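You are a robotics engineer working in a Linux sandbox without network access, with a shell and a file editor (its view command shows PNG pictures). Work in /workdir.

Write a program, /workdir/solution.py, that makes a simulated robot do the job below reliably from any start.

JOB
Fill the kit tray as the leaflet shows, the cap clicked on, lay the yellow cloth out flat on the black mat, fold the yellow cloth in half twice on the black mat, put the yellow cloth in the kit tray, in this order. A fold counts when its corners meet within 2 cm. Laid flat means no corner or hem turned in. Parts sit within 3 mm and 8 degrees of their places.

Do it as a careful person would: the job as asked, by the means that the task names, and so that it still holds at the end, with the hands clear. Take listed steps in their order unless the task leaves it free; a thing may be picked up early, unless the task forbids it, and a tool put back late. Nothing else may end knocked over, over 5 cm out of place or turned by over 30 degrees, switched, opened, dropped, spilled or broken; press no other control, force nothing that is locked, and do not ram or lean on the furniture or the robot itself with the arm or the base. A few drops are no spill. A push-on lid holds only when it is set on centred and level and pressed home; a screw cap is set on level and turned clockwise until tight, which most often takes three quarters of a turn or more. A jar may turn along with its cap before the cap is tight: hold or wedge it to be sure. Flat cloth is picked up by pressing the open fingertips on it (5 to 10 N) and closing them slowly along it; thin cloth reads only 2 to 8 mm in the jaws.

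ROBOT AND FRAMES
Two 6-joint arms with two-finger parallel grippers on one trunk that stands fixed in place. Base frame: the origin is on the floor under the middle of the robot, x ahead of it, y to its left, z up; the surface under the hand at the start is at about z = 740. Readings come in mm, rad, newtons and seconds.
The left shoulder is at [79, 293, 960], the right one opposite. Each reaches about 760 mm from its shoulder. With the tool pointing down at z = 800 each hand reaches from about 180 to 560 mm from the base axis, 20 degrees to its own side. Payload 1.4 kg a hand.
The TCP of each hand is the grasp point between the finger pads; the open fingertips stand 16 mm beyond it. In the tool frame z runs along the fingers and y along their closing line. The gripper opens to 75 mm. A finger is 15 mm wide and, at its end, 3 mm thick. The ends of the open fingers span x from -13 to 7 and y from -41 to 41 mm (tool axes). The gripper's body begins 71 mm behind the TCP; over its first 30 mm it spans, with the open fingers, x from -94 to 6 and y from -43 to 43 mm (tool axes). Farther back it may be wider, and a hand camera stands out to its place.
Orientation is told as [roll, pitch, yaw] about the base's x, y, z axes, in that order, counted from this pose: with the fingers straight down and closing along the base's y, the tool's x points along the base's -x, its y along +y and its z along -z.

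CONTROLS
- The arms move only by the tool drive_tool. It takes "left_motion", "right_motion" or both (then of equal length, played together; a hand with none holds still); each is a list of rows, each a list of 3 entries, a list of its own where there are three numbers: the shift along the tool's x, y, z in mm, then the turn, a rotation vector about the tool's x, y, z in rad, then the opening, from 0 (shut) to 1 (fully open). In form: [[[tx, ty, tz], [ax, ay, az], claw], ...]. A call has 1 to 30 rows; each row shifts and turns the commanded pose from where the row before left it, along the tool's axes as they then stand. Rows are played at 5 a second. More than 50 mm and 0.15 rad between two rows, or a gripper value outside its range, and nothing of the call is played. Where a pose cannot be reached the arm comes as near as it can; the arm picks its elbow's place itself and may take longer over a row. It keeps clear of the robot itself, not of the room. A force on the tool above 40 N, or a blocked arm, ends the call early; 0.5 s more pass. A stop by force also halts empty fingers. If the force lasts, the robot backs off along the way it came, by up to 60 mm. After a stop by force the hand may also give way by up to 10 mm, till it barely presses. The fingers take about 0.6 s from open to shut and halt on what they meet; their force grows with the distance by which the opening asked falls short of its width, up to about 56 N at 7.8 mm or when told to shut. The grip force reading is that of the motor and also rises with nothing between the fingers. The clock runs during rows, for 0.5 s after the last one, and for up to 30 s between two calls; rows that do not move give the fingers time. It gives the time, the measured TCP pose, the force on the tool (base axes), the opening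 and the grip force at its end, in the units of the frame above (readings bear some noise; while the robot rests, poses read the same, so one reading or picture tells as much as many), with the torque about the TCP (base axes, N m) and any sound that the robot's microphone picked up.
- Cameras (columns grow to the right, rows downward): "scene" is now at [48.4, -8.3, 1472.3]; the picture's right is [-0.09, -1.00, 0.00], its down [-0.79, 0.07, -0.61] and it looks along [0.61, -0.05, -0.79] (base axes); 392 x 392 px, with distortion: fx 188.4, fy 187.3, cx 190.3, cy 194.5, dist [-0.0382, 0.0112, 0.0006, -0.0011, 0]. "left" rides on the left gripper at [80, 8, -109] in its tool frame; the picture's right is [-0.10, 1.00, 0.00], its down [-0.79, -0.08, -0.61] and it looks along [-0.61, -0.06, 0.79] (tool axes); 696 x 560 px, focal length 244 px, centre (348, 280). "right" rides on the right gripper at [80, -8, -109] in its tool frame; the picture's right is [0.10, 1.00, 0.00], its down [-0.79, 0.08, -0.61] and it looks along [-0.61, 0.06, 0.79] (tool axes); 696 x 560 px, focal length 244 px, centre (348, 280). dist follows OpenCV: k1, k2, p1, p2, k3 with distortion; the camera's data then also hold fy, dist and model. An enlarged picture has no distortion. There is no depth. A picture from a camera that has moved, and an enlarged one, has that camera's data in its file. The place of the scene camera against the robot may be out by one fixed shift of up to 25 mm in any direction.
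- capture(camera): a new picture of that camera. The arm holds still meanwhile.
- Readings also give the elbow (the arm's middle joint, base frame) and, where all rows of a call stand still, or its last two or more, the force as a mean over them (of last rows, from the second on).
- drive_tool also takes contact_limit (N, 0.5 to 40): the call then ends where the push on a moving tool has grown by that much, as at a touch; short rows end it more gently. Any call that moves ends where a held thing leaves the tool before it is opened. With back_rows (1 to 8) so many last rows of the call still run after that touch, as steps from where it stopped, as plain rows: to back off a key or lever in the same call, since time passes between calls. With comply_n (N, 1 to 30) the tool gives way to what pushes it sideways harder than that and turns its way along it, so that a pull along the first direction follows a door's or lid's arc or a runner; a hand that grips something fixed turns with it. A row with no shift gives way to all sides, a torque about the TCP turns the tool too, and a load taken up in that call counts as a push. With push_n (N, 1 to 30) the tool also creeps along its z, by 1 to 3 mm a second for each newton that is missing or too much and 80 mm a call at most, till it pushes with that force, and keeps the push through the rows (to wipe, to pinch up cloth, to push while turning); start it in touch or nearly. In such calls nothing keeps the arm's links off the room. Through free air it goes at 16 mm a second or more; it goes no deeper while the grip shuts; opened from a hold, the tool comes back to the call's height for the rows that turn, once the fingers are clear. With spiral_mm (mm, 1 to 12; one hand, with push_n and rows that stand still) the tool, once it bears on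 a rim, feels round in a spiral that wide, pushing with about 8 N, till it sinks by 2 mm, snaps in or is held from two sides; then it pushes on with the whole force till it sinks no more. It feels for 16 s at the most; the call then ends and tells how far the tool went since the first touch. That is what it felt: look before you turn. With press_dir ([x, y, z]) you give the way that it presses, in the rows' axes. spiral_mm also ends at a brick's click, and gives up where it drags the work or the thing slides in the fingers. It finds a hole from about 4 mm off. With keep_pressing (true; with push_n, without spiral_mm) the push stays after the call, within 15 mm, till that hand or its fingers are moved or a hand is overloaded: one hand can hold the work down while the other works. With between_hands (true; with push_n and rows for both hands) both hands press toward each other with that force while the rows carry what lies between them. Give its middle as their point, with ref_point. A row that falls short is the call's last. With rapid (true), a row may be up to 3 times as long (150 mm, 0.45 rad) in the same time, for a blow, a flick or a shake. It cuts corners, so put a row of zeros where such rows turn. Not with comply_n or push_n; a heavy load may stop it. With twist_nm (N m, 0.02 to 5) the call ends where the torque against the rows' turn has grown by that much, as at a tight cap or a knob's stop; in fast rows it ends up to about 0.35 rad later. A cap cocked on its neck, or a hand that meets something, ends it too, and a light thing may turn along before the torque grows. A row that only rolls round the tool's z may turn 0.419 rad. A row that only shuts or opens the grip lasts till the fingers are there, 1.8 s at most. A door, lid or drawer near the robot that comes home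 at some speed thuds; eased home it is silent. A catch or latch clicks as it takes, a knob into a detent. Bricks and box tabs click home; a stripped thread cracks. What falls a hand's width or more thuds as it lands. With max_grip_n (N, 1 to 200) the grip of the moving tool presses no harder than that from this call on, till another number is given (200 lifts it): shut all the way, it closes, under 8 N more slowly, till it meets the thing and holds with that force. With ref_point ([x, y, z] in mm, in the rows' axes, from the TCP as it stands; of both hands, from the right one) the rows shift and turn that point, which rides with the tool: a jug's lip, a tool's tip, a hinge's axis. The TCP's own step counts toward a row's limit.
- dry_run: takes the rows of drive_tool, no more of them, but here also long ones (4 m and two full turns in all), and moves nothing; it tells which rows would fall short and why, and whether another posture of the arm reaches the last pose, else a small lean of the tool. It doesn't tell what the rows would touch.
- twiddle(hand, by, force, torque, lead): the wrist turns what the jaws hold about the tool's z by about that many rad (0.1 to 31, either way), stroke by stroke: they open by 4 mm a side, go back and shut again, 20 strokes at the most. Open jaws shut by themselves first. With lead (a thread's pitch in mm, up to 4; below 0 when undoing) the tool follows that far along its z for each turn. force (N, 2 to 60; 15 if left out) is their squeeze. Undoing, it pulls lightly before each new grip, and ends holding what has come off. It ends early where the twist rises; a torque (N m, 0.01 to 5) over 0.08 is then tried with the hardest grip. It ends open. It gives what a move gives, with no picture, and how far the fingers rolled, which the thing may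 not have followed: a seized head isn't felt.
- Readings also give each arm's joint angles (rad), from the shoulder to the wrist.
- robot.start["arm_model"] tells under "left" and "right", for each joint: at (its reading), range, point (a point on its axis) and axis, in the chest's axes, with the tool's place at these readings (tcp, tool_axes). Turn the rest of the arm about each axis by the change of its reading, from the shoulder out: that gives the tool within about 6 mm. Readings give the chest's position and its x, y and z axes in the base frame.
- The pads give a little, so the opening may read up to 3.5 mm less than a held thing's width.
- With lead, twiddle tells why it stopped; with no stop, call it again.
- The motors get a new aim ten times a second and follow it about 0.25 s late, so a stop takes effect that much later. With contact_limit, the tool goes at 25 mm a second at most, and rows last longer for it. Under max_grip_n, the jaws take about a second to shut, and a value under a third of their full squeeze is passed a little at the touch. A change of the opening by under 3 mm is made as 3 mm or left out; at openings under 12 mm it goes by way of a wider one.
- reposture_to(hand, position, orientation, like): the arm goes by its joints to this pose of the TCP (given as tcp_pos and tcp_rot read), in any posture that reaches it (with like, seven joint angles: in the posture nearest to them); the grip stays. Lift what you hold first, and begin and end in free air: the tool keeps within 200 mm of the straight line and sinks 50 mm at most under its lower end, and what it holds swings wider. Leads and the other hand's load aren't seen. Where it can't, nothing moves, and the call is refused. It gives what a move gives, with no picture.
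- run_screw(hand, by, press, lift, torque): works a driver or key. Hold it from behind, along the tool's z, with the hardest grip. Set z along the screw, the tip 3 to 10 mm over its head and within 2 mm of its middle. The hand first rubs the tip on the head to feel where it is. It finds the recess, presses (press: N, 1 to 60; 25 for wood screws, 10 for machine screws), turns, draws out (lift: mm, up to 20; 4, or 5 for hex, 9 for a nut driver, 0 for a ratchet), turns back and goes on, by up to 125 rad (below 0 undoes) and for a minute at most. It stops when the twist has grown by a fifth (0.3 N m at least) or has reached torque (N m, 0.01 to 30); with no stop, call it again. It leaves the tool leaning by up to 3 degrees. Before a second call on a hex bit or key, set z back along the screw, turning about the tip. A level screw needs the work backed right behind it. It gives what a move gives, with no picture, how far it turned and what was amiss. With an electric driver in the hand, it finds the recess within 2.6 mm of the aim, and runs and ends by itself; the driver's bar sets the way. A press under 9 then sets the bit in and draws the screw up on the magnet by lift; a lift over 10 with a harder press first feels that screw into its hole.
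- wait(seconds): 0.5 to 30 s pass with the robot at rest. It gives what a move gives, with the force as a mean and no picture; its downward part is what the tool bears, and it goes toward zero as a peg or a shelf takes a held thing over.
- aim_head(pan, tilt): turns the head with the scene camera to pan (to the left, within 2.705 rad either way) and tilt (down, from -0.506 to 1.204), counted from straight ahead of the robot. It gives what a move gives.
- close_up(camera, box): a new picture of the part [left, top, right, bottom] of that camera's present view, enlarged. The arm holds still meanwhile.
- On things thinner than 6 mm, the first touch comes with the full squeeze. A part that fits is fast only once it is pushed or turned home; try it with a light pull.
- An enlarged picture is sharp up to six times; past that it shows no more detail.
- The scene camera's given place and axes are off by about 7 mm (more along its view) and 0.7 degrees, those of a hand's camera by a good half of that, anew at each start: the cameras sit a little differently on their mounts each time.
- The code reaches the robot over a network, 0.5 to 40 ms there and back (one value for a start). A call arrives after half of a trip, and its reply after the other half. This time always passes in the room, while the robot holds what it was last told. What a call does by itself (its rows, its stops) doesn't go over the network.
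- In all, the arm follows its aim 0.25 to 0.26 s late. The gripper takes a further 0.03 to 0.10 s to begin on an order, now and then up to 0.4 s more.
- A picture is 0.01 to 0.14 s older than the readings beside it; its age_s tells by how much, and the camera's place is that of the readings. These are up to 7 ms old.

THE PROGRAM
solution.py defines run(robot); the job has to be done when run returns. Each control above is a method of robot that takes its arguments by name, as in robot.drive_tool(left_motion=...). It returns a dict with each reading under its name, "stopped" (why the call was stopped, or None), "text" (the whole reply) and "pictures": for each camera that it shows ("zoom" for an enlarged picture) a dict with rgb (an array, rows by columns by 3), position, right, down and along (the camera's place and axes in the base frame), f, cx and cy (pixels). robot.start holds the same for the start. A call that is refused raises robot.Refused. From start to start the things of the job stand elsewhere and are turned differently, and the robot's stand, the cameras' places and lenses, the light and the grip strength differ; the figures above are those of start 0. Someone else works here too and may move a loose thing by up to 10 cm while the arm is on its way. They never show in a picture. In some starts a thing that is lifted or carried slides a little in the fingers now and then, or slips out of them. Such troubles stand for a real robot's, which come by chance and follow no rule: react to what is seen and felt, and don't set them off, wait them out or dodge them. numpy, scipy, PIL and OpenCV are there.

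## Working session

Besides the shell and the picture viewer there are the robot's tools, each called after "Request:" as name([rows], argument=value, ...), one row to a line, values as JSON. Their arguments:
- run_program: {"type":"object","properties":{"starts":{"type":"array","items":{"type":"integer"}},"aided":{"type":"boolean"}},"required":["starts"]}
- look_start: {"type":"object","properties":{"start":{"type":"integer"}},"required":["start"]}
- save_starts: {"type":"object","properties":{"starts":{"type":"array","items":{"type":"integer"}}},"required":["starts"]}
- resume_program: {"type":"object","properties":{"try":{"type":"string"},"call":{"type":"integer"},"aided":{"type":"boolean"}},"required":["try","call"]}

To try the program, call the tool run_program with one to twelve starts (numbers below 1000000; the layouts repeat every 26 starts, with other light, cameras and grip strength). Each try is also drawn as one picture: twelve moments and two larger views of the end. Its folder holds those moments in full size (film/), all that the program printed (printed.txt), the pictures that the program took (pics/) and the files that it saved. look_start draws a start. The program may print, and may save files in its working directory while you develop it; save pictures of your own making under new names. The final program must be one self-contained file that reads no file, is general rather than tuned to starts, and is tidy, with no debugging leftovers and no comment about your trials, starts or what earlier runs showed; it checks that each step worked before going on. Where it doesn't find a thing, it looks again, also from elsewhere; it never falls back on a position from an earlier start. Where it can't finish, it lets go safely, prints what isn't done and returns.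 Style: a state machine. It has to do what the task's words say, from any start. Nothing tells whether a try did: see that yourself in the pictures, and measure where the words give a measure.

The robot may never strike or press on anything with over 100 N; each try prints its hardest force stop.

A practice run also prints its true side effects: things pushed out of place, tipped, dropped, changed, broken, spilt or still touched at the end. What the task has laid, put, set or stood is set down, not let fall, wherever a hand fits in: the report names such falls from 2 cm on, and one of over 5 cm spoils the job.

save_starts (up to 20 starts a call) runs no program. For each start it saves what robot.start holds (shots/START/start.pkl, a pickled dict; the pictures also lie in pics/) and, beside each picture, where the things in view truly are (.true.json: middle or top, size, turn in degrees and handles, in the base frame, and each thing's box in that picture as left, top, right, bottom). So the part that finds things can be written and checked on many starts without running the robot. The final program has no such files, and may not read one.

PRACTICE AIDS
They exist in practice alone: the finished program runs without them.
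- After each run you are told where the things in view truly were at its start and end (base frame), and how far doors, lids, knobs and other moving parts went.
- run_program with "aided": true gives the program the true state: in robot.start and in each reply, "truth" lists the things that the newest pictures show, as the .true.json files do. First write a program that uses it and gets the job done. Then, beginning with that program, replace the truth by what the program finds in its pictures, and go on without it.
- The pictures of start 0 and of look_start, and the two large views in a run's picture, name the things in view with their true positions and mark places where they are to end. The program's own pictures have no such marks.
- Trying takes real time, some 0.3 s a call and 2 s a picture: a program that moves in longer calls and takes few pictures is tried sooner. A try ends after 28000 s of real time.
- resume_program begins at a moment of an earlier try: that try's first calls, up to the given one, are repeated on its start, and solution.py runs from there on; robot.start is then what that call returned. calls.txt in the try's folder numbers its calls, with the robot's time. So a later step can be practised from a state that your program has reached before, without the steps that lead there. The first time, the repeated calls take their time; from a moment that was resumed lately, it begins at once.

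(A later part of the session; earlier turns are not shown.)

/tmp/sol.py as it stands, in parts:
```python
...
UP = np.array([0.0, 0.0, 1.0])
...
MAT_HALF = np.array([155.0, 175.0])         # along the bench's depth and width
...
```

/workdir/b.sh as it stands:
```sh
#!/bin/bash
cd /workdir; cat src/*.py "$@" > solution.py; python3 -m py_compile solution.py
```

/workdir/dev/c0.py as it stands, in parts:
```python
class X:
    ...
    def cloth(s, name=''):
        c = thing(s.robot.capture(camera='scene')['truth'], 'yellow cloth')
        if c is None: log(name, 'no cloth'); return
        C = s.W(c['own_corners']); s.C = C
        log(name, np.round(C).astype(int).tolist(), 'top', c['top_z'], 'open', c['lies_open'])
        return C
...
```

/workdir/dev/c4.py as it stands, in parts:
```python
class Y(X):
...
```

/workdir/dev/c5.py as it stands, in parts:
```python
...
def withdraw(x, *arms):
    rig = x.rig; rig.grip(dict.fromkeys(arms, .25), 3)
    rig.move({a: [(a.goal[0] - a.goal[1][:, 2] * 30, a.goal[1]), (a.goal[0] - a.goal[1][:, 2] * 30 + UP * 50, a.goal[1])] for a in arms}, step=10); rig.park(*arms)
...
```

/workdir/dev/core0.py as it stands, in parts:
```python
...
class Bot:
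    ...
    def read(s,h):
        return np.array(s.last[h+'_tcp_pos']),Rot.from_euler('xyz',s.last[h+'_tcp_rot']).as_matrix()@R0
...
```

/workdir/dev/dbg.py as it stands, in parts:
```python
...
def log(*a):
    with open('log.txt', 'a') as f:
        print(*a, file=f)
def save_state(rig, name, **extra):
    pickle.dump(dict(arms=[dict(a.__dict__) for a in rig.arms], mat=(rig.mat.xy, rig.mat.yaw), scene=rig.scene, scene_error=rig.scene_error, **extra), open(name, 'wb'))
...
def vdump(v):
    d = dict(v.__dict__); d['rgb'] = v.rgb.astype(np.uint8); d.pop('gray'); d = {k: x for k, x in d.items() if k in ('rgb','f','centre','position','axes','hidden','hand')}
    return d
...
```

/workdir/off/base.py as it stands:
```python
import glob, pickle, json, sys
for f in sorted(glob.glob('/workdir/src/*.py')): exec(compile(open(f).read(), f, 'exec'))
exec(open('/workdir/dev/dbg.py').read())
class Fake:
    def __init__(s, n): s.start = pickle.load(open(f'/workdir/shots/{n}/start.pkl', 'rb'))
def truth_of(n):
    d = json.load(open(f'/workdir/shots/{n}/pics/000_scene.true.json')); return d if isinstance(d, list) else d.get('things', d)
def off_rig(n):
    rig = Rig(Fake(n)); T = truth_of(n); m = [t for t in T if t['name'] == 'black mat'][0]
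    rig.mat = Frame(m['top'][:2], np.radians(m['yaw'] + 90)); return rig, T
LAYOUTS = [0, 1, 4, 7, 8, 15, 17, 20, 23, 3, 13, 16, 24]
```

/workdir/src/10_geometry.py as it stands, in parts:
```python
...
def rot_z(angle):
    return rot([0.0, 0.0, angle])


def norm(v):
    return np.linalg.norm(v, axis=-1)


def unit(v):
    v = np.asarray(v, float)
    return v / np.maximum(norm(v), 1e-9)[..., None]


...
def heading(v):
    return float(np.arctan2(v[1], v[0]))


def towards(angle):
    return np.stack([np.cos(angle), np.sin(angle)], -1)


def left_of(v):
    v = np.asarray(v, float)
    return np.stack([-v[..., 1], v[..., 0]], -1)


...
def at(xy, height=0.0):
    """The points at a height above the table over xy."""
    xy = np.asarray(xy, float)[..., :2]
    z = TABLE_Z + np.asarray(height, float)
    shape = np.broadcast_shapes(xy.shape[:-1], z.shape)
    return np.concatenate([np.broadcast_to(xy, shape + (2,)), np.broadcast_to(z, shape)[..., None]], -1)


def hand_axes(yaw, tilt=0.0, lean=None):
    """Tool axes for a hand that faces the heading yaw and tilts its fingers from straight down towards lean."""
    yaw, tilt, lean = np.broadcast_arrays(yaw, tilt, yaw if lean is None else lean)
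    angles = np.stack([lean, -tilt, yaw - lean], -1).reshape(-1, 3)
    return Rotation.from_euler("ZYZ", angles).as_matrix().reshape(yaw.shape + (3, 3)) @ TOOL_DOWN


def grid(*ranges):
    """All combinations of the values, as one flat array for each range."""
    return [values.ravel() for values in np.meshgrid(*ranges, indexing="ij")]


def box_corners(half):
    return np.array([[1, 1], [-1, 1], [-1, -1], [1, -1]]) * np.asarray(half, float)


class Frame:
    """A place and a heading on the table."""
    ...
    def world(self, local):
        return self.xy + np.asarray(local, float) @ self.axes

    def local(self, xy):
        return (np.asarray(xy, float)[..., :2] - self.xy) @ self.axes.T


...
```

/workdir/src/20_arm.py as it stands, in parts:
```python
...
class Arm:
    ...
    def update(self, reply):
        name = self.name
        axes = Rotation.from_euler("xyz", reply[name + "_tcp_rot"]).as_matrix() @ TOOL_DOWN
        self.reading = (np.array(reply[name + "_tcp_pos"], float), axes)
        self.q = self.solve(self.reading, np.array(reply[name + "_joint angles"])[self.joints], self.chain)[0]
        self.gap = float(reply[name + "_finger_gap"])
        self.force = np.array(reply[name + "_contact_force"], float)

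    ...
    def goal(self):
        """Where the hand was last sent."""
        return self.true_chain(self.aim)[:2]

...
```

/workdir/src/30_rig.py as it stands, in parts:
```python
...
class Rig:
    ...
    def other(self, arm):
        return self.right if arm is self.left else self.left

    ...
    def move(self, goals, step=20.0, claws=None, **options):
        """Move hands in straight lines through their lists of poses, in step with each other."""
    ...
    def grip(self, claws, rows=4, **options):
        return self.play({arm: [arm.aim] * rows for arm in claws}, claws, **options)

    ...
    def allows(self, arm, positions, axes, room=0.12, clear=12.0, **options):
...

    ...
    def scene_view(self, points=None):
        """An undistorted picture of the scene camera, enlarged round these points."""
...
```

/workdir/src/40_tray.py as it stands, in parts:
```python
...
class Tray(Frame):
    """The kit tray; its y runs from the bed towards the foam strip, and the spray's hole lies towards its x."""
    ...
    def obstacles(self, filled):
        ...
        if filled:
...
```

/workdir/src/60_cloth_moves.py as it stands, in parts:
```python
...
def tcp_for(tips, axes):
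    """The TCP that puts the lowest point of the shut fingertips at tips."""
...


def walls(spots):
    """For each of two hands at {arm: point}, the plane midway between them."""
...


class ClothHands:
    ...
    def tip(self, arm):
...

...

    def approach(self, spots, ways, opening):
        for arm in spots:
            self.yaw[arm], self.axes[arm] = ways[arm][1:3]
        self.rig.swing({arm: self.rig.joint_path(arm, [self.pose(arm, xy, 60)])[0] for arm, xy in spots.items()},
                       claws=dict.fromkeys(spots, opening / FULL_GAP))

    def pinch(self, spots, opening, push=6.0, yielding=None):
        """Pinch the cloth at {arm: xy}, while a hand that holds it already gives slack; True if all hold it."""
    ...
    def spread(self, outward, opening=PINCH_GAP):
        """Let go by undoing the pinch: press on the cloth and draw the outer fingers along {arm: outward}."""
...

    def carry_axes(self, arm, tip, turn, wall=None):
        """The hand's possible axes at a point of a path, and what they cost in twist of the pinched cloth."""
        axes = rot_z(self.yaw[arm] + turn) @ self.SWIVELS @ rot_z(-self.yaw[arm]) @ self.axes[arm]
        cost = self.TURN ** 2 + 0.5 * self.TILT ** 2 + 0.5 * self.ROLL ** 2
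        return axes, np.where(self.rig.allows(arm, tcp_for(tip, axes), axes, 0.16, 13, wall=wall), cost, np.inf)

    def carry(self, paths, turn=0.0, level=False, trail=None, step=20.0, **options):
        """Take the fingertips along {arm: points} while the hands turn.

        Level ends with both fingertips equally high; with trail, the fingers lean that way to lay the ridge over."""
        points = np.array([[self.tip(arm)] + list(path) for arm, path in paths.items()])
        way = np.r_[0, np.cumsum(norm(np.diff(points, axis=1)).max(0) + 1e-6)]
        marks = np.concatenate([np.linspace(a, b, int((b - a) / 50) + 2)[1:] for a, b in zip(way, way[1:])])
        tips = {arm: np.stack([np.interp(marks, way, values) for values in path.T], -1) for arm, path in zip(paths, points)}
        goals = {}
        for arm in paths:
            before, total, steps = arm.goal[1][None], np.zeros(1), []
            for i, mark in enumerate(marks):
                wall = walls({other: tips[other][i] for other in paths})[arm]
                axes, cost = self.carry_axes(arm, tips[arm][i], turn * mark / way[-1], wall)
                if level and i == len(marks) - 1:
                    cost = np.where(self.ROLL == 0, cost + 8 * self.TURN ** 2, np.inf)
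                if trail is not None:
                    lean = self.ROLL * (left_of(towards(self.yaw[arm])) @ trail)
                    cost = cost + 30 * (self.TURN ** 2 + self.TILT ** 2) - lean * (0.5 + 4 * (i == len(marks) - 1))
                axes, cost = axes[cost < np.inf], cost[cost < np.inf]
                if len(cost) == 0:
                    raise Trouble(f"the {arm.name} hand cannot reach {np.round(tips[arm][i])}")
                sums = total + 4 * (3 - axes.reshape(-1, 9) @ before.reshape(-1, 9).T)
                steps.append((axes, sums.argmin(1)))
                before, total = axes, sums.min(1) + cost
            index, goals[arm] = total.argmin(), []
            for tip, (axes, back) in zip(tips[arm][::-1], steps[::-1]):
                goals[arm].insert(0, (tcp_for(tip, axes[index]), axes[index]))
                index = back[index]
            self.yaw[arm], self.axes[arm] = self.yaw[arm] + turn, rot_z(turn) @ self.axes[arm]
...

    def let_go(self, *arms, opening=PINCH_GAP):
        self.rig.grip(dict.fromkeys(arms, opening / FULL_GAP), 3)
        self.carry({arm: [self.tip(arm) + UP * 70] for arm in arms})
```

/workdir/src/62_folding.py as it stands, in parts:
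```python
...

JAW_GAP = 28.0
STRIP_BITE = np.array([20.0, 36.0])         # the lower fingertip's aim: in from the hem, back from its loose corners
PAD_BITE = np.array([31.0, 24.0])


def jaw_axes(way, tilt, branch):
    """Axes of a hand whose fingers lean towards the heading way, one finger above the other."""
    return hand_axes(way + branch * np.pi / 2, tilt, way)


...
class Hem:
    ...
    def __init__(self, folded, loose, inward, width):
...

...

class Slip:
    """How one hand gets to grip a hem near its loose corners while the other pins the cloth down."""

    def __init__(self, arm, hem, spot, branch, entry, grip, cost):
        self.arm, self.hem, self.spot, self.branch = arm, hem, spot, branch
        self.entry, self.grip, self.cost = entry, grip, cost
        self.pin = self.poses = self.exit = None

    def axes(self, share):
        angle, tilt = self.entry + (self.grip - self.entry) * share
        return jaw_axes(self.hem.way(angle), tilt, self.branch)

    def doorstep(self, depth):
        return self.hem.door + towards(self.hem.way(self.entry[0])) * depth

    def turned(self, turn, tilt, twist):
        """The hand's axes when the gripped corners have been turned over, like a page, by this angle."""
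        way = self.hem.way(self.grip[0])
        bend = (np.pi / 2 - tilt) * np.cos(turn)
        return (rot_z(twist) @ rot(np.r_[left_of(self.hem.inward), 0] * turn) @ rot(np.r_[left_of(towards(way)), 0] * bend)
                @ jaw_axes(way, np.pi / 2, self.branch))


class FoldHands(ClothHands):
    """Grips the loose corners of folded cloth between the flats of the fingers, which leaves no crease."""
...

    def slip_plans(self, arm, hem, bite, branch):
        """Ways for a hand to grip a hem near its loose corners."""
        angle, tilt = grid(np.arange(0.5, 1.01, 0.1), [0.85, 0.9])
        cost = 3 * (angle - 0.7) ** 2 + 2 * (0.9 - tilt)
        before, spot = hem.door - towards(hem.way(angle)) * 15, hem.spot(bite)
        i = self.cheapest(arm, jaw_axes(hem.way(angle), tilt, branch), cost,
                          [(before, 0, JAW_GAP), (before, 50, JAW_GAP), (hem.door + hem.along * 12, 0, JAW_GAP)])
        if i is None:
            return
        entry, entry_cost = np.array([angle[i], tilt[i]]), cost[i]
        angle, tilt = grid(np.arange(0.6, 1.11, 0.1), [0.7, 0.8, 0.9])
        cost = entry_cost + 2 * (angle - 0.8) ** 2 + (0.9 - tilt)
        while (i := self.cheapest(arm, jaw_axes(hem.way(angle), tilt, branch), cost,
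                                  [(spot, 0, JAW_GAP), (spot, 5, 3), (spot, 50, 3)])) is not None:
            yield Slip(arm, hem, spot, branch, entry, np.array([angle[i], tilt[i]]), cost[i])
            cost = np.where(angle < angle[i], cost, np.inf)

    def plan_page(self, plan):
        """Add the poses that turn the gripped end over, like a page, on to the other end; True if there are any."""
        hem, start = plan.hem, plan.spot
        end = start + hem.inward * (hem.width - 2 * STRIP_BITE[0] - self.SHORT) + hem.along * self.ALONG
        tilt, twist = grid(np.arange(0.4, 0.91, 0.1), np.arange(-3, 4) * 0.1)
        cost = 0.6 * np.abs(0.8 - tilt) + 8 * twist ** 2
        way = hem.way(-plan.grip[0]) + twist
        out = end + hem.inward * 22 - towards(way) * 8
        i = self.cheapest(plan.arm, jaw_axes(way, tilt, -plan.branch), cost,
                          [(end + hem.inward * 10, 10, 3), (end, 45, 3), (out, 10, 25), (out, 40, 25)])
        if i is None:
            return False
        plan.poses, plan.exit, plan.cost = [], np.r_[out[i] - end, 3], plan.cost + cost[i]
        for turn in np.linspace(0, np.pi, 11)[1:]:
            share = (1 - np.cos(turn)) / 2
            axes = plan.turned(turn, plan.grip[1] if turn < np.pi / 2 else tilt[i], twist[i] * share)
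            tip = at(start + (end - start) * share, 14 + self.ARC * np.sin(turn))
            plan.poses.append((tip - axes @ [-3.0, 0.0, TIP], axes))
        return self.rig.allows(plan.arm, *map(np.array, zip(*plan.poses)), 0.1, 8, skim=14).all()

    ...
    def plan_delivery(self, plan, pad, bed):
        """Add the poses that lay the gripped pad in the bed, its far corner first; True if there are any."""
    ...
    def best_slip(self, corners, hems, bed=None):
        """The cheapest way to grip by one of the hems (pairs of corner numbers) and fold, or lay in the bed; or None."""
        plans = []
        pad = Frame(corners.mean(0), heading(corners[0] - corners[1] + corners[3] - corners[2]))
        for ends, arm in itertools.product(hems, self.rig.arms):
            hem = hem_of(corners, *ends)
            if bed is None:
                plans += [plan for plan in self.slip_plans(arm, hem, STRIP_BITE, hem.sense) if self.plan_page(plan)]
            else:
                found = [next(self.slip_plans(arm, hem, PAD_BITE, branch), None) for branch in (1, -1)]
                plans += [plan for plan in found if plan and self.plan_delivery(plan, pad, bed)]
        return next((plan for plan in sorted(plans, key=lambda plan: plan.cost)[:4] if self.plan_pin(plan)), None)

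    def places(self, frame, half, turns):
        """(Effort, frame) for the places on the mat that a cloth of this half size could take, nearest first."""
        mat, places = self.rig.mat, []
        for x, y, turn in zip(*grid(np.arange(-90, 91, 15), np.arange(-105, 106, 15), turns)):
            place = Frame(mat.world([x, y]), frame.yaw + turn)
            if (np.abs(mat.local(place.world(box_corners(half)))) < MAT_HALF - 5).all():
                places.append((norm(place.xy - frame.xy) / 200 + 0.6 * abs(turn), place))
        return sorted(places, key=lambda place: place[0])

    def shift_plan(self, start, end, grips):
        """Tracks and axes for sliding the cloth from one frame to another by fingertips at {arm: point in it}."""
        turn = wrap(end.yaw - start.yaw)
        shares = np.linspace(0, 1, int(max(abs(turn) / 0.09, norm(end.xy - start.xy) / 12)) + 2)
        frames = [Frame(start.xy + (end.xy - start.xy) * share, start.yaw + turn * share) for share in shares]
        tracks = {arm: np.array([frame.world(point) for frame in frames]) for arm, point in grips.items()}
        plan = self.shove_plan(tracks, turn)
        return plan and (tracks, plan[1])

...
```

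View /workdir/view/a.png

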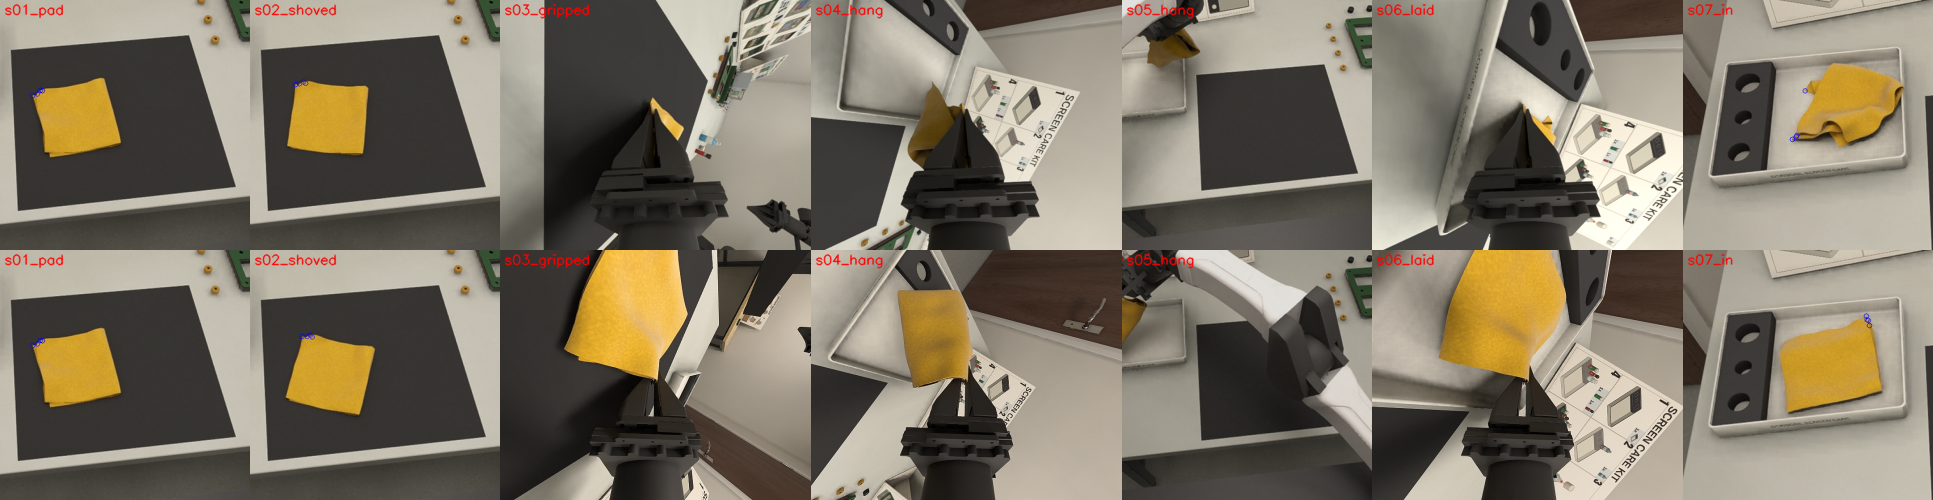

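```bash
cd /workdir; python3 - <<'E'
p='src/60_cloth_moves.py'; s=open(p).read()
a=s.index('    def carry_axes('); b=s.index('    def carry(')
s=s[:a]+'''    def carry_axes(self, arm, tips, turn, last=False, level=False, trail=None):
        """The hand's possible axes where the fingertips are at {arm: point}, and what they cost in twist of the cloth."""
        axes = rot_z(self.yaw[arm] + turn) @ self.SWIVELS @ rot_z(-self.yaw[arm]) @ self.axes[arm]
        cost = self.TURN ** 2 + 0.5 * self.TILT ** 2 + 0.5 * self.ROLL ** 2
        if level and last:
            cost = np.where(self.ROLL == 0, cost + 8 * self.TURN ** 2, np.inf)
        if trail is not None:
            lean = self.ROLL * (left_of(towards(self.yaw[arm] + turn)) @ trail)
            cost = cost + 30 * (self.TURN ** 2 + self.TILT ** 2) + (0.75 - lean) * (0.5 + 4 * last)
        good = cost < np.inf
        good[good] = self.rig.allows(arm, tcp_for(tips[arm], axes[good]), axes[good], 0.16, 13, wall=walls(tips)[arm])
        return axes[good], cost[good]

    def carry_cost(self, paths, turn, **ending):
        """What it costs to take the turned hands along {arm: points}; inf if they cannot go there."""
        stations, total = list(zip(*paths.values())), 0.0
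        for i, station in reversed(list(enumerate(stations))):
            for arm in paths:
                cost = self.carry_axes(arm, dict(zip(paths, station)), turn, i == len(stations) - 1, **ending)[1]
                if len(cost) == 0:
                    return np.inf
                total += cost.min() / len(stations)
        return total

'''+s[b:]
a=s.index('                wall = walls({other'); b=s.index('                if len(cost) == 0:\n                    raise')
s=s[:a]+'''                axes, cost = self.carry_axes(arm, {hand: tips[hand][i] for hand in paths}, turn * mark / way[-1],
                                             i == len(marks) - 1, level, trail)
'''+s[b:]
s=s.replace('''    def approach(self, spots, ways, opening):
        for arm in spots:
            self.yaw[arm], self.axes[arm] = ways[arm][1:3]
''','''    def adopt(self, ways):
        for arm, way in ways.items():
            self.yaw[arm], self.axes[arm] = way[1:3]

    def approach(self, spots, ways, opening):
        self.adopt(ways)
''')
s=s.replace('''    def let_go(self''','''    def withdraw(self, *arms):
        """Let go of a ridge that lies on its side: open a little and draw the fingers back."""
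        self.rig.grip(dict.fromkeys(arms, 0.25), 3)
        backs = {arm: (arm.goal[0] - arm.goal[1][:, 2] * 30, arm.goal[1]) for arm in arms}
        self.rig.move({arm: [back, (back[0] + UP * 50, back[1])] for arm, back in backs.items()}, step=10)

    def let_go(self''')
open(p,'w').write(s)

p='src/62_folding.py'; s=open(p).read()
s=s.replace('''def jaw_axes(way, tilt, branch):
    """Axes of a hand whose fingers lean towards the heading way, one finger above the other."""
    return hand_axes(way + branch * np.pi / 2, tilt, way)''','''def jaw_axes(way, tilt, sense):
    """Axes of a hand whose fingers lean towards the heading way, one finger above the other."""
    return hand_axes(way + sense * np.pi / 2, tilt, way)''')
s=s.replace("def __init__(self, arm, hem, spot, branch, entry, grip, cost):\n        self.arm, self.hem, self.spot, self.branch = arm, hem, spot, branch\n        self.entry, self.grip, self.cost = entry, grip, cost","def __init__(self, arm, hem, spot, entry, grip, cost):\n        self.arm, self.hem, self.spot, self.entry, self.grip, self.cost = arm, hem, spot, entry, grip, cost")
s=s.replace("self.branch","self.hem.sense").replace("-plan.branch","-hem.sense").replace("plan.branch","plan.hem.sense")
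s=s.replace("def slip_plans(self, arm, hem, bite, branch):","def slip_plans(self, arm, hem, bite):").replace("tilt, branch)","tilt, hem.sense)").replace("spot, branch, entry","spot, entry").replace("STRIP_BITE, hem.sense)","STRIP_BITE)")
s=s.replace('''                found = [next(self.slip_plans(arm, hem, PAD_BITE, branch), None) for branch in (1, -1)]
                plans += [plan for plan in found if plan and self.plan_delivery(plan, pad, bed)]''','''                plans += [plan for plan in itertools.islice(self.slip_plans(arm, hem, PAD_BITE), 1)
                          if self.plan_delivery(plan, pad, bed)]''')
a=s.index('    def places('); b=s.index('    def shift_plan(')
s=s[:a]+'''    def best_place(self, frame, half, turns, worth, pace=200.0):
        """Of the places on the mat for a cloth of this half size, the best as (place, plan), or None.

        worth(place, limit) gives (cost, plan) or None; a shift by pace from frame counts as a cost of 1."""
        mat, places, best = self.rig.mat, [], (3.0, None)
        for x, y, turn in zip(*grid(np.arange(-80, 81, 20), np.arange(-100, 101, 20), turns)):
            place = Frame(mat.world([x, y]), frame.yaw + turn)
            if (np.abs(mat.local(place.world(box_corners(half)))) < MAT_HALF - 5).all():
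                places.append(((norm(place.xy - frame.xy) + 100 * abs(turn)) / pace, place))
        for effort, place in sorted(places, key=lambda place: place[0]):
            if effort > best[0] - 0.1:
                break
            found = worth(place, best[0] - effort)
            if found is not None and effort + found[0] < best[0]:
                best = (effort + found[0], (place, found[1]))
        return best[1]

    def plan_shove(self, frame, half, hems, bed=None):
        """The place and the shove that bring folded cloth to where it can be gripped well, or None."""
        left, right = self.rig.arms
        grips = [{left: [0, 95], right: [0, -95]}] * (bed is None) + [{left: [0, 0]}, {right: [0, 0]}]

        def worth(place, limit):
            plan = self.best_slip(place.world(box_corners(half)), hems, bed)
            if plan is None or 2 * plan.cost > limit:
                return None
            shove = next(filter(None, (self.shift_plan(frame, place, grip) for grip in grips)), None)
            return shove and (2 * plan.cost, shove)

        turns = np.arange(-4, 5) * 0.2 if bed is None else np.arange(-9, 10) * 0.25
        return self.best_place(frame, half, turns, worth, 300.0)

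    def plan_halving(self, corners):
        """How two hands pinch the flat cloth on its middle line and lay it down doubled, or None.

        Gives the spots, the postures, the turn, the paths, the strip's place and the side that its hems lie to."""
        left, right = self.rig.arms
        middles, pinches = (corners + np.roll(corners, -1, 0)) / 2, []
        for i in range(4):
            line = unit(middles[i] - middles[i - 2])
            spots = {left: middles[i] - line * 12, right: middles[i - 2] + line * 12}
            plan = self.plan(spots, dict.fromkeys(spots, left_of(line)))
            if plan is not None:
                pinches.append((plan[0], spots, plan[1], Frame(corners.mean(0), heading(line) - np.pi / 2)))
        for _, spots, ways, frame in sorted(pinches, key=lambda pinch: pinch[0]):
            self.adopt(ways)
            span = norm(spots[left] - spots[right]) / 2 - 1
            for side in (1, -1):
                def worth(place, limit):
                    fold = self.best_slip(place.world(box_corners(STRIP_HALF)), strip_hems(side))
                    cost = 0.8 if fold is None else min(fold.cost, 0.8)
                    paths = {arm: [at(place.world([side * (back - STRIP_HALF[0]), arm.side * span]), height)
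                                   for back, height in ((165, 140), (150, 105), (50, 30), (0, 6))] for arm in spots}
                    if cost < limit:
                        return cost + self.carry_cost(paths, place.yaw - frame.yaw, trail=side * place.axes[0]), paths

                found = self.best_place(frame, STRIP_HALF, np.arange(-4, 5) * 0.2, worth, 400.0)
                if found is not None:
                    return spots, ways, found[0].yaw - frame.yaw, found[1], found[0], side
        return None

    def halve(self, spots, ways, turn, paths, place, side):
        """Make the first fold; False if the cloth was not caught."""
        self.approach(spots, ways, 44)
        if not self.pinch(spots, 44):
            self.spread({arm: left_of(place.axes[1]) for arm in spots}, 20)
            return False
        self.carry({arm: [self.tip(arm) + UP * 130, path[0]] for arm, path in paths.items()}, turn)
        self.carry({arm: path[1:] for arm, path in paths.items()}, trail=side * place.axes[0])
        self.withdraw(*spots)
        return True

'''+s[b:]
s=s.replace('''class Slip:''','''def strip_hems(side):
    """The hems at the two ends of a strip whose loose edges lie to this side of its frame's x."""
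    return ((1, 0), (2, 3)) if side > 0 else ((0, 1), (3, 2))


class Slip:''')
s=s.replace("JAW_GAP = 28.0\n","JAW_GAP = 28.0\nSTRIP_HALF = np.array([63.0, 125.0])\nPAD_HALF = np.array([63.0, 63.0])\n")
open(p,'w').write(s)
E
cat > off/feas3.py <<'E'
exec(open('/workdir/off/base.py').read())
def off_tray(rig, T):
    t = [t for t in T if t['name'] == 'kit tray' and 'top' in t]
    if not t: return Tray(rig.mat.world([123, 320]), rig.mat.yaw)
    f = Frame(t[0]['top'][:2], np.radians(t[0]['yaw'] + 90)); return Tray(f.world([0, 31]), f.yaw)
for n in map(int, sys.argv[1:]):
    rig, T = off_rig(n); H = FoldHands(rig); tray = off_tray(rig, T); rig.obstacles.update(tray.obstacles(True)); t0 = time.time(); M = rig.mat
    out = [n, M.xy, round(M.yaw, 2)]; D = lambda F: f'({M.local(F.xy)[0]:.0f},{M.local(F.xy)[1]:.0f},{np.degrees(F.yaw):.0f})'
    h = H.plan_halving(M.world(box_corners([125, 125])))
    if h is None: print(*out, 'NO HALVING', flush=True); continue
    place, side = h[4:]; H.adopt(h[1]); out += ['strip', D(place), side, f'turn {h[2]:.1f} lay {H.carry_cost(h[3], h[2], trail=side * place.axes[0]):.2f} {time.time() - t0:.0f}s']
    p = H.best_slip(place.world(box_corners(STRIP_HALF)), strip_hems(side))
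    if p is None or p.cost > .8:
        f = H.plan_shove(place, STRIP_HALF, strip_hems(side))
        if f is None: print(*out, 'NO SHOVE', flush=True); continue
        place = f[0]; out += ['shove', len(f[1][0]), D(place)]; p = H.best_slip(place.world(box_corners(STRIP_HALF)), strip_hems(side))
    hem = p.hem; out += ['fold', p.arm.name, round(p.cost, 2)]
    pad = Frame(place.xy + hem.inward * 63, place.yaw); C = pad.world(box_corners(PAD_HALF)); k = norm(C - (hem.loose + hem.inward * 250)).argmin(); hems = (((k + 1) % 4, k), ((k - 1) % 4, k))
    p = H.best_slip(C, hems, tray.bed)
    if p is None or p.cost > .8:
        f = H.plan_shove(pad, PAD_HALF, hems, tray.bed)
        if f is None: print(*out, 'NO PAD SHOVE', flush=True); continue
        out += ['shove', D(pad), D(f[0])]; p = H.best_slip(f[0].world(box_corners(PAD_HALF)), hems, tray.bed)
    print(*out, 'deliver', p.arm.name, round(p.cost, 2), f'{time.time() - t0:.0f}s', flush=True)
E
(timeout 550 python3 off/feas3.py 0 1 4 7 8 15 17 & timeout 550 python3 off/feas3.py 20 23 3 13 16 24 19 25; wait)
```

```text
0 [ 422. -135.] 0.0 strip (20,0,0) 1 turn 0.0 lay 0.65 15s fold right 0.02 shove (20,63,0) (20,60,-29) deliver right 0.05 20s
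20 [472. -85.] 0.0 strip (0,0,23) 1 turn 0.4 lay 0.65 18s fold right 0.0 shove (-25,58,23) (-60,0,152) deliver left 0.2 53s
1 [372.  65.] 0.0 strip (60,20,0) 1 turn 0.0 lay 0.57 15s fold left 0.36 shove (60,-43,0) (60,-40,-86) deliver left 0.03 34s
23 [ 472. -185.] 0.0 strip (0,0,0) 1 turn 0.0 lay 0.65 23s fold right 0.0 shove (0,63,0) (-20,60,-29) deliver right 0.07 38s
3 [ 344. -182.] -0.79 strip (0,40,11) 1 turn -0.6 lay 1.04 7s fold right 0.03 shove (-52,76,11) (-60,80,-18) deliver right 0.03 8s
13 [ 344. -111.] -0.79 strip (0,40,11) 1 turn -0.6 lay 1.04 7s fold right 0.03 shove (-52,76,11) (-60,80,-18) deliver right 0.08 8s
4 [422. 115.] 0.0 strip (20,0,0) 1 turn 0.0 lay 0.65 20s fold left 0.18 shove (20,-63,0) (20,-80,-86) deliver left 0.03 63s
16 [ 309. -146.] -0.79 NO HALVING
7 [ 372. -185.] 0.0 strip (80,0,0) 1 turn 0.0 lay 0.68 18s fold right 0.02 shove (80,63,0) (60,60,-29) deliver right 0.03 22s
24 [ 380. -146.] -0.79 strip (20,100,45) 1 turn 0.0 lay 2.04 9s fold right 0.02 shove (-43,100,45) (-40,80,-27) deliver right 0.05 18s
19 [ 344. -111.] -0.79 strip (0,40,11) 1 turn -0.6 lay 1.04 6s fold right 0.03 shove (-52,76,11) (0,80,-4) deliver left 0.21 18s
25 [ 344. -111.] -0.79 strip (0,40,11) 1 turn -0.6 lay 1.04 6s fold right 0.03 shove (-52,76,11) (0,80,-4) deliver left 0.15 11s
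8 [ 422. -235.] 0.0 strip (20,0,0) 1 turn 0.0 lay 2.03 24s fold right 0.0 shove (20,63,0) (20,80,-29) deliver right 0.05 33s
15 [372. -85.] 0.0 strip (60,-40,0) 1 turn 0.0 lay 0.57 10s fold right 0.02 shove (60,23,0) (60,20,-29) deliver right 0.05 14s
17 [372. 215.] 0.0 strip (60,-40,0) 1 turn 0.0 lay 2.03 30s fold left 0.1 shove (60,-103,0) (60,-80,29) deliver left 0.03 35s
```

```bash
cd /workdir; cat > dev/p0.py <<'E'
@guard
def run(robot):
    x = Y(robot); rig = x.rig; M = rig.mat
    sv = [rig.scene_view(at(M.world(np.array(c) + box_corners([150, 150])))) for c in ([60, -120], [60, 120], [250, -120], [250, 120], [130, 320])]
    wide = rig.scene_view(at(M.world([[-170, -260], [-170, 480], [340, -260], [340, 480]])))
    T = robot.capture(camera='scene')['truth']
    for t in T:
        for k in ('centre', 'top'):
            if k in t: t['w'] = x.W(t[k])
    save_state(rig, 'state.pkl', views=[vdump(v) for v in x.views], scene_views=[vdump(v) for v in sv], wide=vdump(wide), truth=T); log('calls', x.robot.n)
E
./b.sh dev/dbg.py dev/c0.py dev/c4.py dev/p0.py; sed -n 1,30p tools/mont.py
```

```text
import sys,glob,cv2,numpy as np
# usage: mont.py out cols height files...
out,cols,H=sys.argv[1],int(sys.argv[2]),int(sys.argv[3]);ims=[]
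for f in sys.argv[4:]:
    im=cv2.imread(f);im=cv2.resize(im,(round(im.shape[1]*H/im.shape[0]),H),interpolation=cv2.INTER_AREA if im.shape[0]>H else cv2.INTER_CUBIC)
    cv2.putText(im,'/'.join(f.split('/')[-1:])[:-4],(4,14),0,.45,(0,0,255),1,cv2.LINE_AA);ims.append(im)
rows=[np.hstack(ims[i:i+cols]) for i in range(0,len(ims),cols)];W=max(r.shape[1] for r in rows)
cv2.imwrite(out,np.vstack([np.pad(r,((0,0),(0,W-r.shape[1]),(0,0))) for r in rows]))
```

Request:
run_program(starts=[14,3,20,17,25,23], aided=true)

```text
start 14: the program ran to its end; ended at 64 s after 51 calls; force stops 0; side effects: none; picture: runs/115_start14/film.png
truly, at the start (base frame, mm): screen spray middle [640.0, -219.0, 784.0], turned -47.0 degrees; dust brush middle [585.0, -173.0, 776.0], turned 101.0 degrees; swab tube middle [591.0, -88.0, 773.0], turned 122.0 degrees; spray cap middle [489.0, -113.0, 753.0], turned 57.0 degrees; yellow cloth middle [362.0, 198.0, 759.0], its own corners [[320.0, 298.0, 741.0], [368.0, 220.0, 741.0], [449.0, 172.0, 757.0], [278.0, 156.0, 741.0]], 30% lying open; black mat top [422.0, -135.0, 740.0], turned -90.0 degrees; kit tray top [545.0, 154.0, 744.0], turned -90.0 degrees; kit tray middle [545.0, 185.0, 755.0], turned -90.0 degrees; thumb nut middle [555.0, -355.0, 745.0], turned -90.0 degrees; thumb nut middle [607.0, -355.0, 745.0], turned -90.0 degrees; face plate middle [635.0, -470.0, 755.0], turned -90.0 degrees; panel rest middle [635.0, -470.0, 746.0], turned -90.0 degrees
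truly, at the end (base frame, mm): screen spray middle [640.0, -219.0, 784.0], turned -47.0 degrees; dust brush middle [585.0, -173.0, 776.0], turned 101.0 degrees; swab tube middle [591.0, -88.0, 773.0], turned 122.0 degrees; spray cap middle [489.0, -113.0, 753.0], turned 57.0 degrees; yellow cloth middle [362.0, 198.0, 759.0], its own corners [[320.0, 298.0, 741.0], [368.0, 220.0, 741.0], [449.0, 172.0, 757.0], [278.0, 156.0, 741.0]], 30% lying open; black mat top [422.0, -135.0, 740.0], turned -90.0 degrees; kit tray top [545.0, 154.0, 744.0], turned -90.0 degrees

start 3: the program ran to its end; ended at 68 s after 57 calls; force stops 0; side effects: none; picture: runs/115_start3/film.png
truly, at the start (base frame, mm): screen spray middle [361.0, -264.0, 784.0], turned 113.0 degrees; dust brush middle [406.0, -421.0, 776.0], turned 57.0 degrees; swab tube middle [492.0, -264.0, 773.0], turned 162.0 degrees; spray cap middle [584.0, -208.0, 753.0], turned -31.0 degrees; yellow cloth middle [455.0, 75.0, 757.0], its own corners [[552.0, 140.0, 741.0], [493.0, 66.0, 741.0], [445.0, -36.0, 741.0], [396.0, 139.0, 709.0]], 34% lying open; black mat top [344.0, -182.0, 740.0], turned -135.0 degrees; kit tray top [636.0, -64.0, 744.0], turned -135.0 degrees; thumb nut middle [283.0, -431.0, 745.0], turned -135.0 degrees; thumb nut middle [320.0, -468.0, 745.0], turned -135.0 degrees; thumb nut middle [356.0, -505.0, 745.0], turned -135.0 degrees; thumb nut middle [393.0, -542.0, 745.0], turned -135.0 degrees; face plate middle [258.0, -569.0, 755.0], turned -135.0 degrees; panel rest middle [258.0, -569.0, 746.0], turned -135.0 degrees; kit tray middle [658.0, -43.0, 755.0], turned -135.0 degrees
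truly, at the end (base frame, mm): screen spray middle [361.0, -264.0, 784.0], turned 113.0 degrees; dust brush middle [406.0, -421.0, 776.0], turned 57.0 degrees; swab tube middle [492.0, -264.0, 773.0], turned 162.0 degrees; spray cap middle [584.0, -208.0, 753.0], turned -31.0 degrees; yellow cloth middle [455.0, 75.0, 757.0], its own corners [[552.0, 140.0, 741.0], [493.0, 66.0, 741.0], [445.0, -36.0, 741.0], [396.0, 139.0, 709.0]], 34% lying open; black mat top [344.0, -182.0, 740.0], turned -135.0 degrees; kit tray top [636.0, -64.0, 744.0], turned -135.0 degrees; face plate middle [258.0, -569.0, 755.0], turned -135.0 degrees; panel rest middle [258.0, -569.0, 746.0], turned -135.0 degrees; thumb nut middle [283.0, -431.0, 745.0], turned -135.0 degrees; thumb nut middle [320.0, -468.0, 745.0], turned -135.0 degrees; terminal case middle [134.0, -693.0, 766.0], turned -135.0 degrees; thumb nut middle [356.0, -505.0, 745.0], turned -135.0 degrees; thumb nut middle [393.0, -542.0, 745.0], turned -135.0 degrees; encoder knob middle [332.0, -686.0, 747.0], turned -135.0 degrees; encoder knob middle [375.0, -644.0, 747.0], turned -135.0 degrees

start 20: the program ran to its end; ended at 68 s after 51 calls; force stops 0; side effects: none; picture: runs/115_start20/film.png
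truly, at the start (base frame, mm): screen spray middle [780.0, -170.0, 784.0], turned -50.0 degrees; dust brush middle [500.0, -166.0, 776.0], turned 70.0 degrees; swab tube middle [599.0, -218.0, 773.0], turned 65.0 degrees; spray cap middle [488.0, -102.0, 753.0], turned 29.0 degrees; yellow cloth middle [424.0, 134.0, 759.0], its own corners [[392.0, 246.0, 741.0], [444.0, 163.0, 741.0], [518.0, 105.0, 757.0], [342.0, 87.0, 741.0]], 30% lying open; black mat top [472.0, -85.0, 740.0], turned -90.0 degrees; kit tray top [595.0, 204.0, 744.0], turned -90.0 degrees; kit tray middle [595.0, 235.0, 755.0], turned -90.0 degrees; thumb nut middle [605.0, -305.0, 745.0], turned -90.0 degrees
truly, at the end (base frame, mm): screen spray middle [780.0, -170.0, 784.0], turned -50.0 degrees; dust brush middle [500.0, -166.0, 776.0], turned 70.0 degrees; swab tube middle [599.0, -218.0, 773.0], turned 65.0 degrees; spray cap middle [488.0, -102.0, 753.0], turned 29.0 degrees; yellow cloth middle [424.0, 134.0, 759.0], its own corners [[392.0, 246.0, 741.0], [444.0, 163.0, 741.0], [518.0, 105.0, 757.0], [342.0, 87.0, 741.0]], 30% lying open; black mat top [472.0, -85.0, 740.0], turned -90.0 degrees; kit tray top [595.0, 204.0, 744.0], turned -90.0 degrees

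start 17: the program ran to its end; ended at 66 s after 51 calls; force stops 0; side effects: none; picture: runs/115_start17/film.png
truly, at the start (base frame, mm): screen spray middle [667.0, 347.0, 784.0], turned -114.0 degrees; dust brush middle [595.0, 169.0, 776.0], turned -62.0 degrees; swab tube middle [460.0, -7.0, 773.0], turned -99.0 degrees; spray cap middle [569.0, 325.0, 753.0], turned -84.0 degrees; yellow cloth middle [308.0, 519.0, 759.0], its own corners [[339.0, 642.0, 743.0], [315.0, 533.0, 741.0], [382.0, 456.0, 741.0], [211.0, 513.0, 741.0]], 31% lying open; black mat top [372.0, 215.0, 740.0], turned -90.0 degrees; kit tray top [495.0, 504.0, 744.0], turned -90.0 degrees; keyboard unit middle [522.0, -447.0, 745.0], turned -88.0 degrees; terminal case middle [585.0, -295.0, 766.0], turned -90.0 degrees; display unit middle [612.0, -447.0, 744.0], turned -92.0 degrees; cell cradle middle [535.0, -570.0, 744.0], turned -90.0 degrees; kit tray middle [495.0, 535.0, 755.0], turned -90.0 degrees; face plate middle [585.0, -120.0, 755.0], turned -90.0 degrees; panel rest middle [585.0, -120.0, 746.0], turned -90.0 degrees; thumb nut middle [505.0, -5.0, 745.0], turned -90.0 degrees
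truly, at the end (base frame, mm): screen spray middle [667.0, 347.0, 784.0], turned -114.0 degrees; dust brush middle [595.0, 169.0, 776.0], turned -62.0 degrees; swab tube middle [460.0, -7.0, 773.0], turned -99.0 degrees; spray cap middle [569.0, 325.0, 753.0], turned -84.0 degrees; yellow cloth middle [308.0, 519.0, 759.0], its own corners [[339.0, 642.0, 743.0], [315.0, 533.0, 741.0], [382.0, 456.0, 741.0], [211.0, 513.0, 741.0]], 31% lying open; black mat top [372.0, 215.0, 740.0], turned -90.0 degrees; kit tray top [495.0, 504.0, 744.0], turned -90.0 degrees; kit tray middle [495.0, 535.0, 755.0], turned -90.0 degrees

start 25: the program ran to its end; ended at 68 s after 55 calls; force stops 0; side effects: none; picture: runs/115_start25/film.png
truly, at the start (base frame, mm): screen spray middle [405.0, -93.0, 784.0], turned -49.0 degrees; dust brush middle [409.0, -242.0, 776.0], turned 34.0 degrees; swab tube middle [396.0, -345.0, 773.0], turned 160.0 degrees; spray cap middle [625.0, -222.0, 753.0], turned -60.0 degrees; yellow cloth middle [490.0, 186.0, 756.0], its own corners [[579.0, 260.0, 742.0], [522.0, 176.0, 741.0], [499.0, 85.0, 741.0], [429.0, 244.0, 710.0]], 32% lying open; black mat top [344.0, -111.0, 740.0], turned -135.0 degrees; kit tray top [620.0, -12.0, 744.0], turned 46.0 degrees; face plate middle [258.0, -499.0, 755.0], turned -135.0 degrees; panel rest middle [258.0, -499.0, 746.0], turned -135.0 degrees; thumb nut middle [320.0, -397.0, 745.0], turned -135.0 degrees; thumb nut middle [356.0, -434.0, 745.0], turned -135.0 degrees; thumb nut middle [283.0, -361.0, 745.0], turned -135.0 degrees; thumb nut middle [393.0, -471.0, 745.0], turned -135.0 degrees; encoder knob middle [332.0, -615.0, 747.0], turned -135.0 degrees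; terminal case middle [134.0, -622.0, 766.0], turned -135.0 degrees; kit tray middle [599.0, -35.0, 755.0], turned 46.0 degrees
truly, at the end (base frame, mm): screen spray middle [405.0, -93.0, 784.0], turned -49.0 degrees; dust brush middle [409.0, -242.0, 776.0], turned 34.0 degrees; swab tube middle [396.0, -345.0, 773.0], turned 160.0 degrees; spray cap middle [625.0, -222.0, 753.0], turned -60.0 degrees; yellow cloth middle [490.0, 186.0, 756.0], its own corners [[579.0, 260.0, 742.0], [522.0, 176.0, 741.0], [499.0, 85.0, 741.0], [429.0, 244.0, 710.0]], 32% lying open; black mat top [344.0, -111.0, 740.0], turned -135.0 degrees; kit tray top [620.0, -12.0, 744.0], turned 46.0 degrees; face plate middle [258.0, -499.0, 755.0], turned -135.0 degrees; panel rest middle [258.0, -499.0, 746.0], turned -135.0 degrees; terminal case middle [134.0, -622.0, 766.0], turned -135.0 degrees; thumb nut middle [283.0, -361.0, 745.0], turned -135.0 degrees; thumb nut middle [320.0, -397.0, 745.0], turned -135.0 degrees; thumb nut middle [356.0, -434.0, 745.0], turned -135.0 degrees; encoder knob middle [332.0, -615.0, 747.0], turned -135.0 degrees; encoder knob middle [375.0, -573.0, 747.0], turned -135.0 degrees; thumb nut middle [393.0, -471.0, 745.0], turned -135.0 degrees

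start 23: the program ran to its end; ended at 26 s after 25 calls; force stops 0; side effects: none; picture: runs/115_start23/film.png
truly, at the start (base frame, mm): screen spray middle [567.0, -277.0, 784.0], turned 59.0 degrees; dust brush middle [495.0, -146.0, 776.0], turned 145.0 degrees; swab tube middle [615.0, -99.0, 773.0], turned -67.0 degrees; spray cap middle [529.0, -403.0, 753.0], turned -86.0 degrees; yellow cloth middle [413.0, 120.0, 757.0], its own corners [[423.0, 237.0, 741.0], [435.0, 137.0, 741.0], [498.0, 65.0, 758.0], [335.0, 93.0, 741.0]], 32% lying open; black mat top [472.0, -185.0, 740.0], turned -90.0 degrees; kit tray top [595.0, 104.0, 744.0], turned -90.0 degrees; kit tray middle [595.0, 135.0, 755.0], turned -90.0 degrees
truly, at the end (base frame, mm): screen spray middle [567.0, -277.0, 784.0], turned 59.0 degrees; dust brush middle [495.0, -146.0, 776.0], turned 145.0 degrees; swab tube middle [615.0, -99.0, 773.0], turned -67.0 degrees; spray cap middle [529.0, -403.0, 753.0], turned -86.0 degrees; yellow cloth middle [413.0, 120.0, 757.0], its own corners [[423.0, 237.0, 741.0], [435.0, 137.0, 741.0], [498.0, 65.0, 758.0], [335.0, 93.0, 741.0]], 32% lying open; black mat top [472.0, -185.0, 740.0], turned -90.0 degrees; kit tray top [595.0, 104.0, 744.0], turned -90.0 degrees
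```

```bash
cd /workdir; tail -2 runs/115_start23/log.txt; python3 - <<'E'
import pickle, cv2, numpy as np
ims=[]
for n in (14,25):
    d=pickle.load(open(f'runs/115_start{n}/state.pkl','rb'))
    for i,v in enumerate([d['wide']]+[d['scene_views'][k] for k in (0,3,4)]):
        im=v['rgb'].copy(); im[v['hidden']>0]=im[v['hidden']>0]*[1,.7,.7]; cv2.imwrite(f'view/t{n}_{i}.png', im[...,::-1])
E
python3 tools/mont.py view/a.png 4 440 view/t14_?.png view/t25_?.png; python3 tools/mont.py view/b.png 4 300 $(ls runs/115_start23/pics/*zoom.png | tail -8)
```

```text
<run_path>.Trouble: the left camera does not show its fingertips
```

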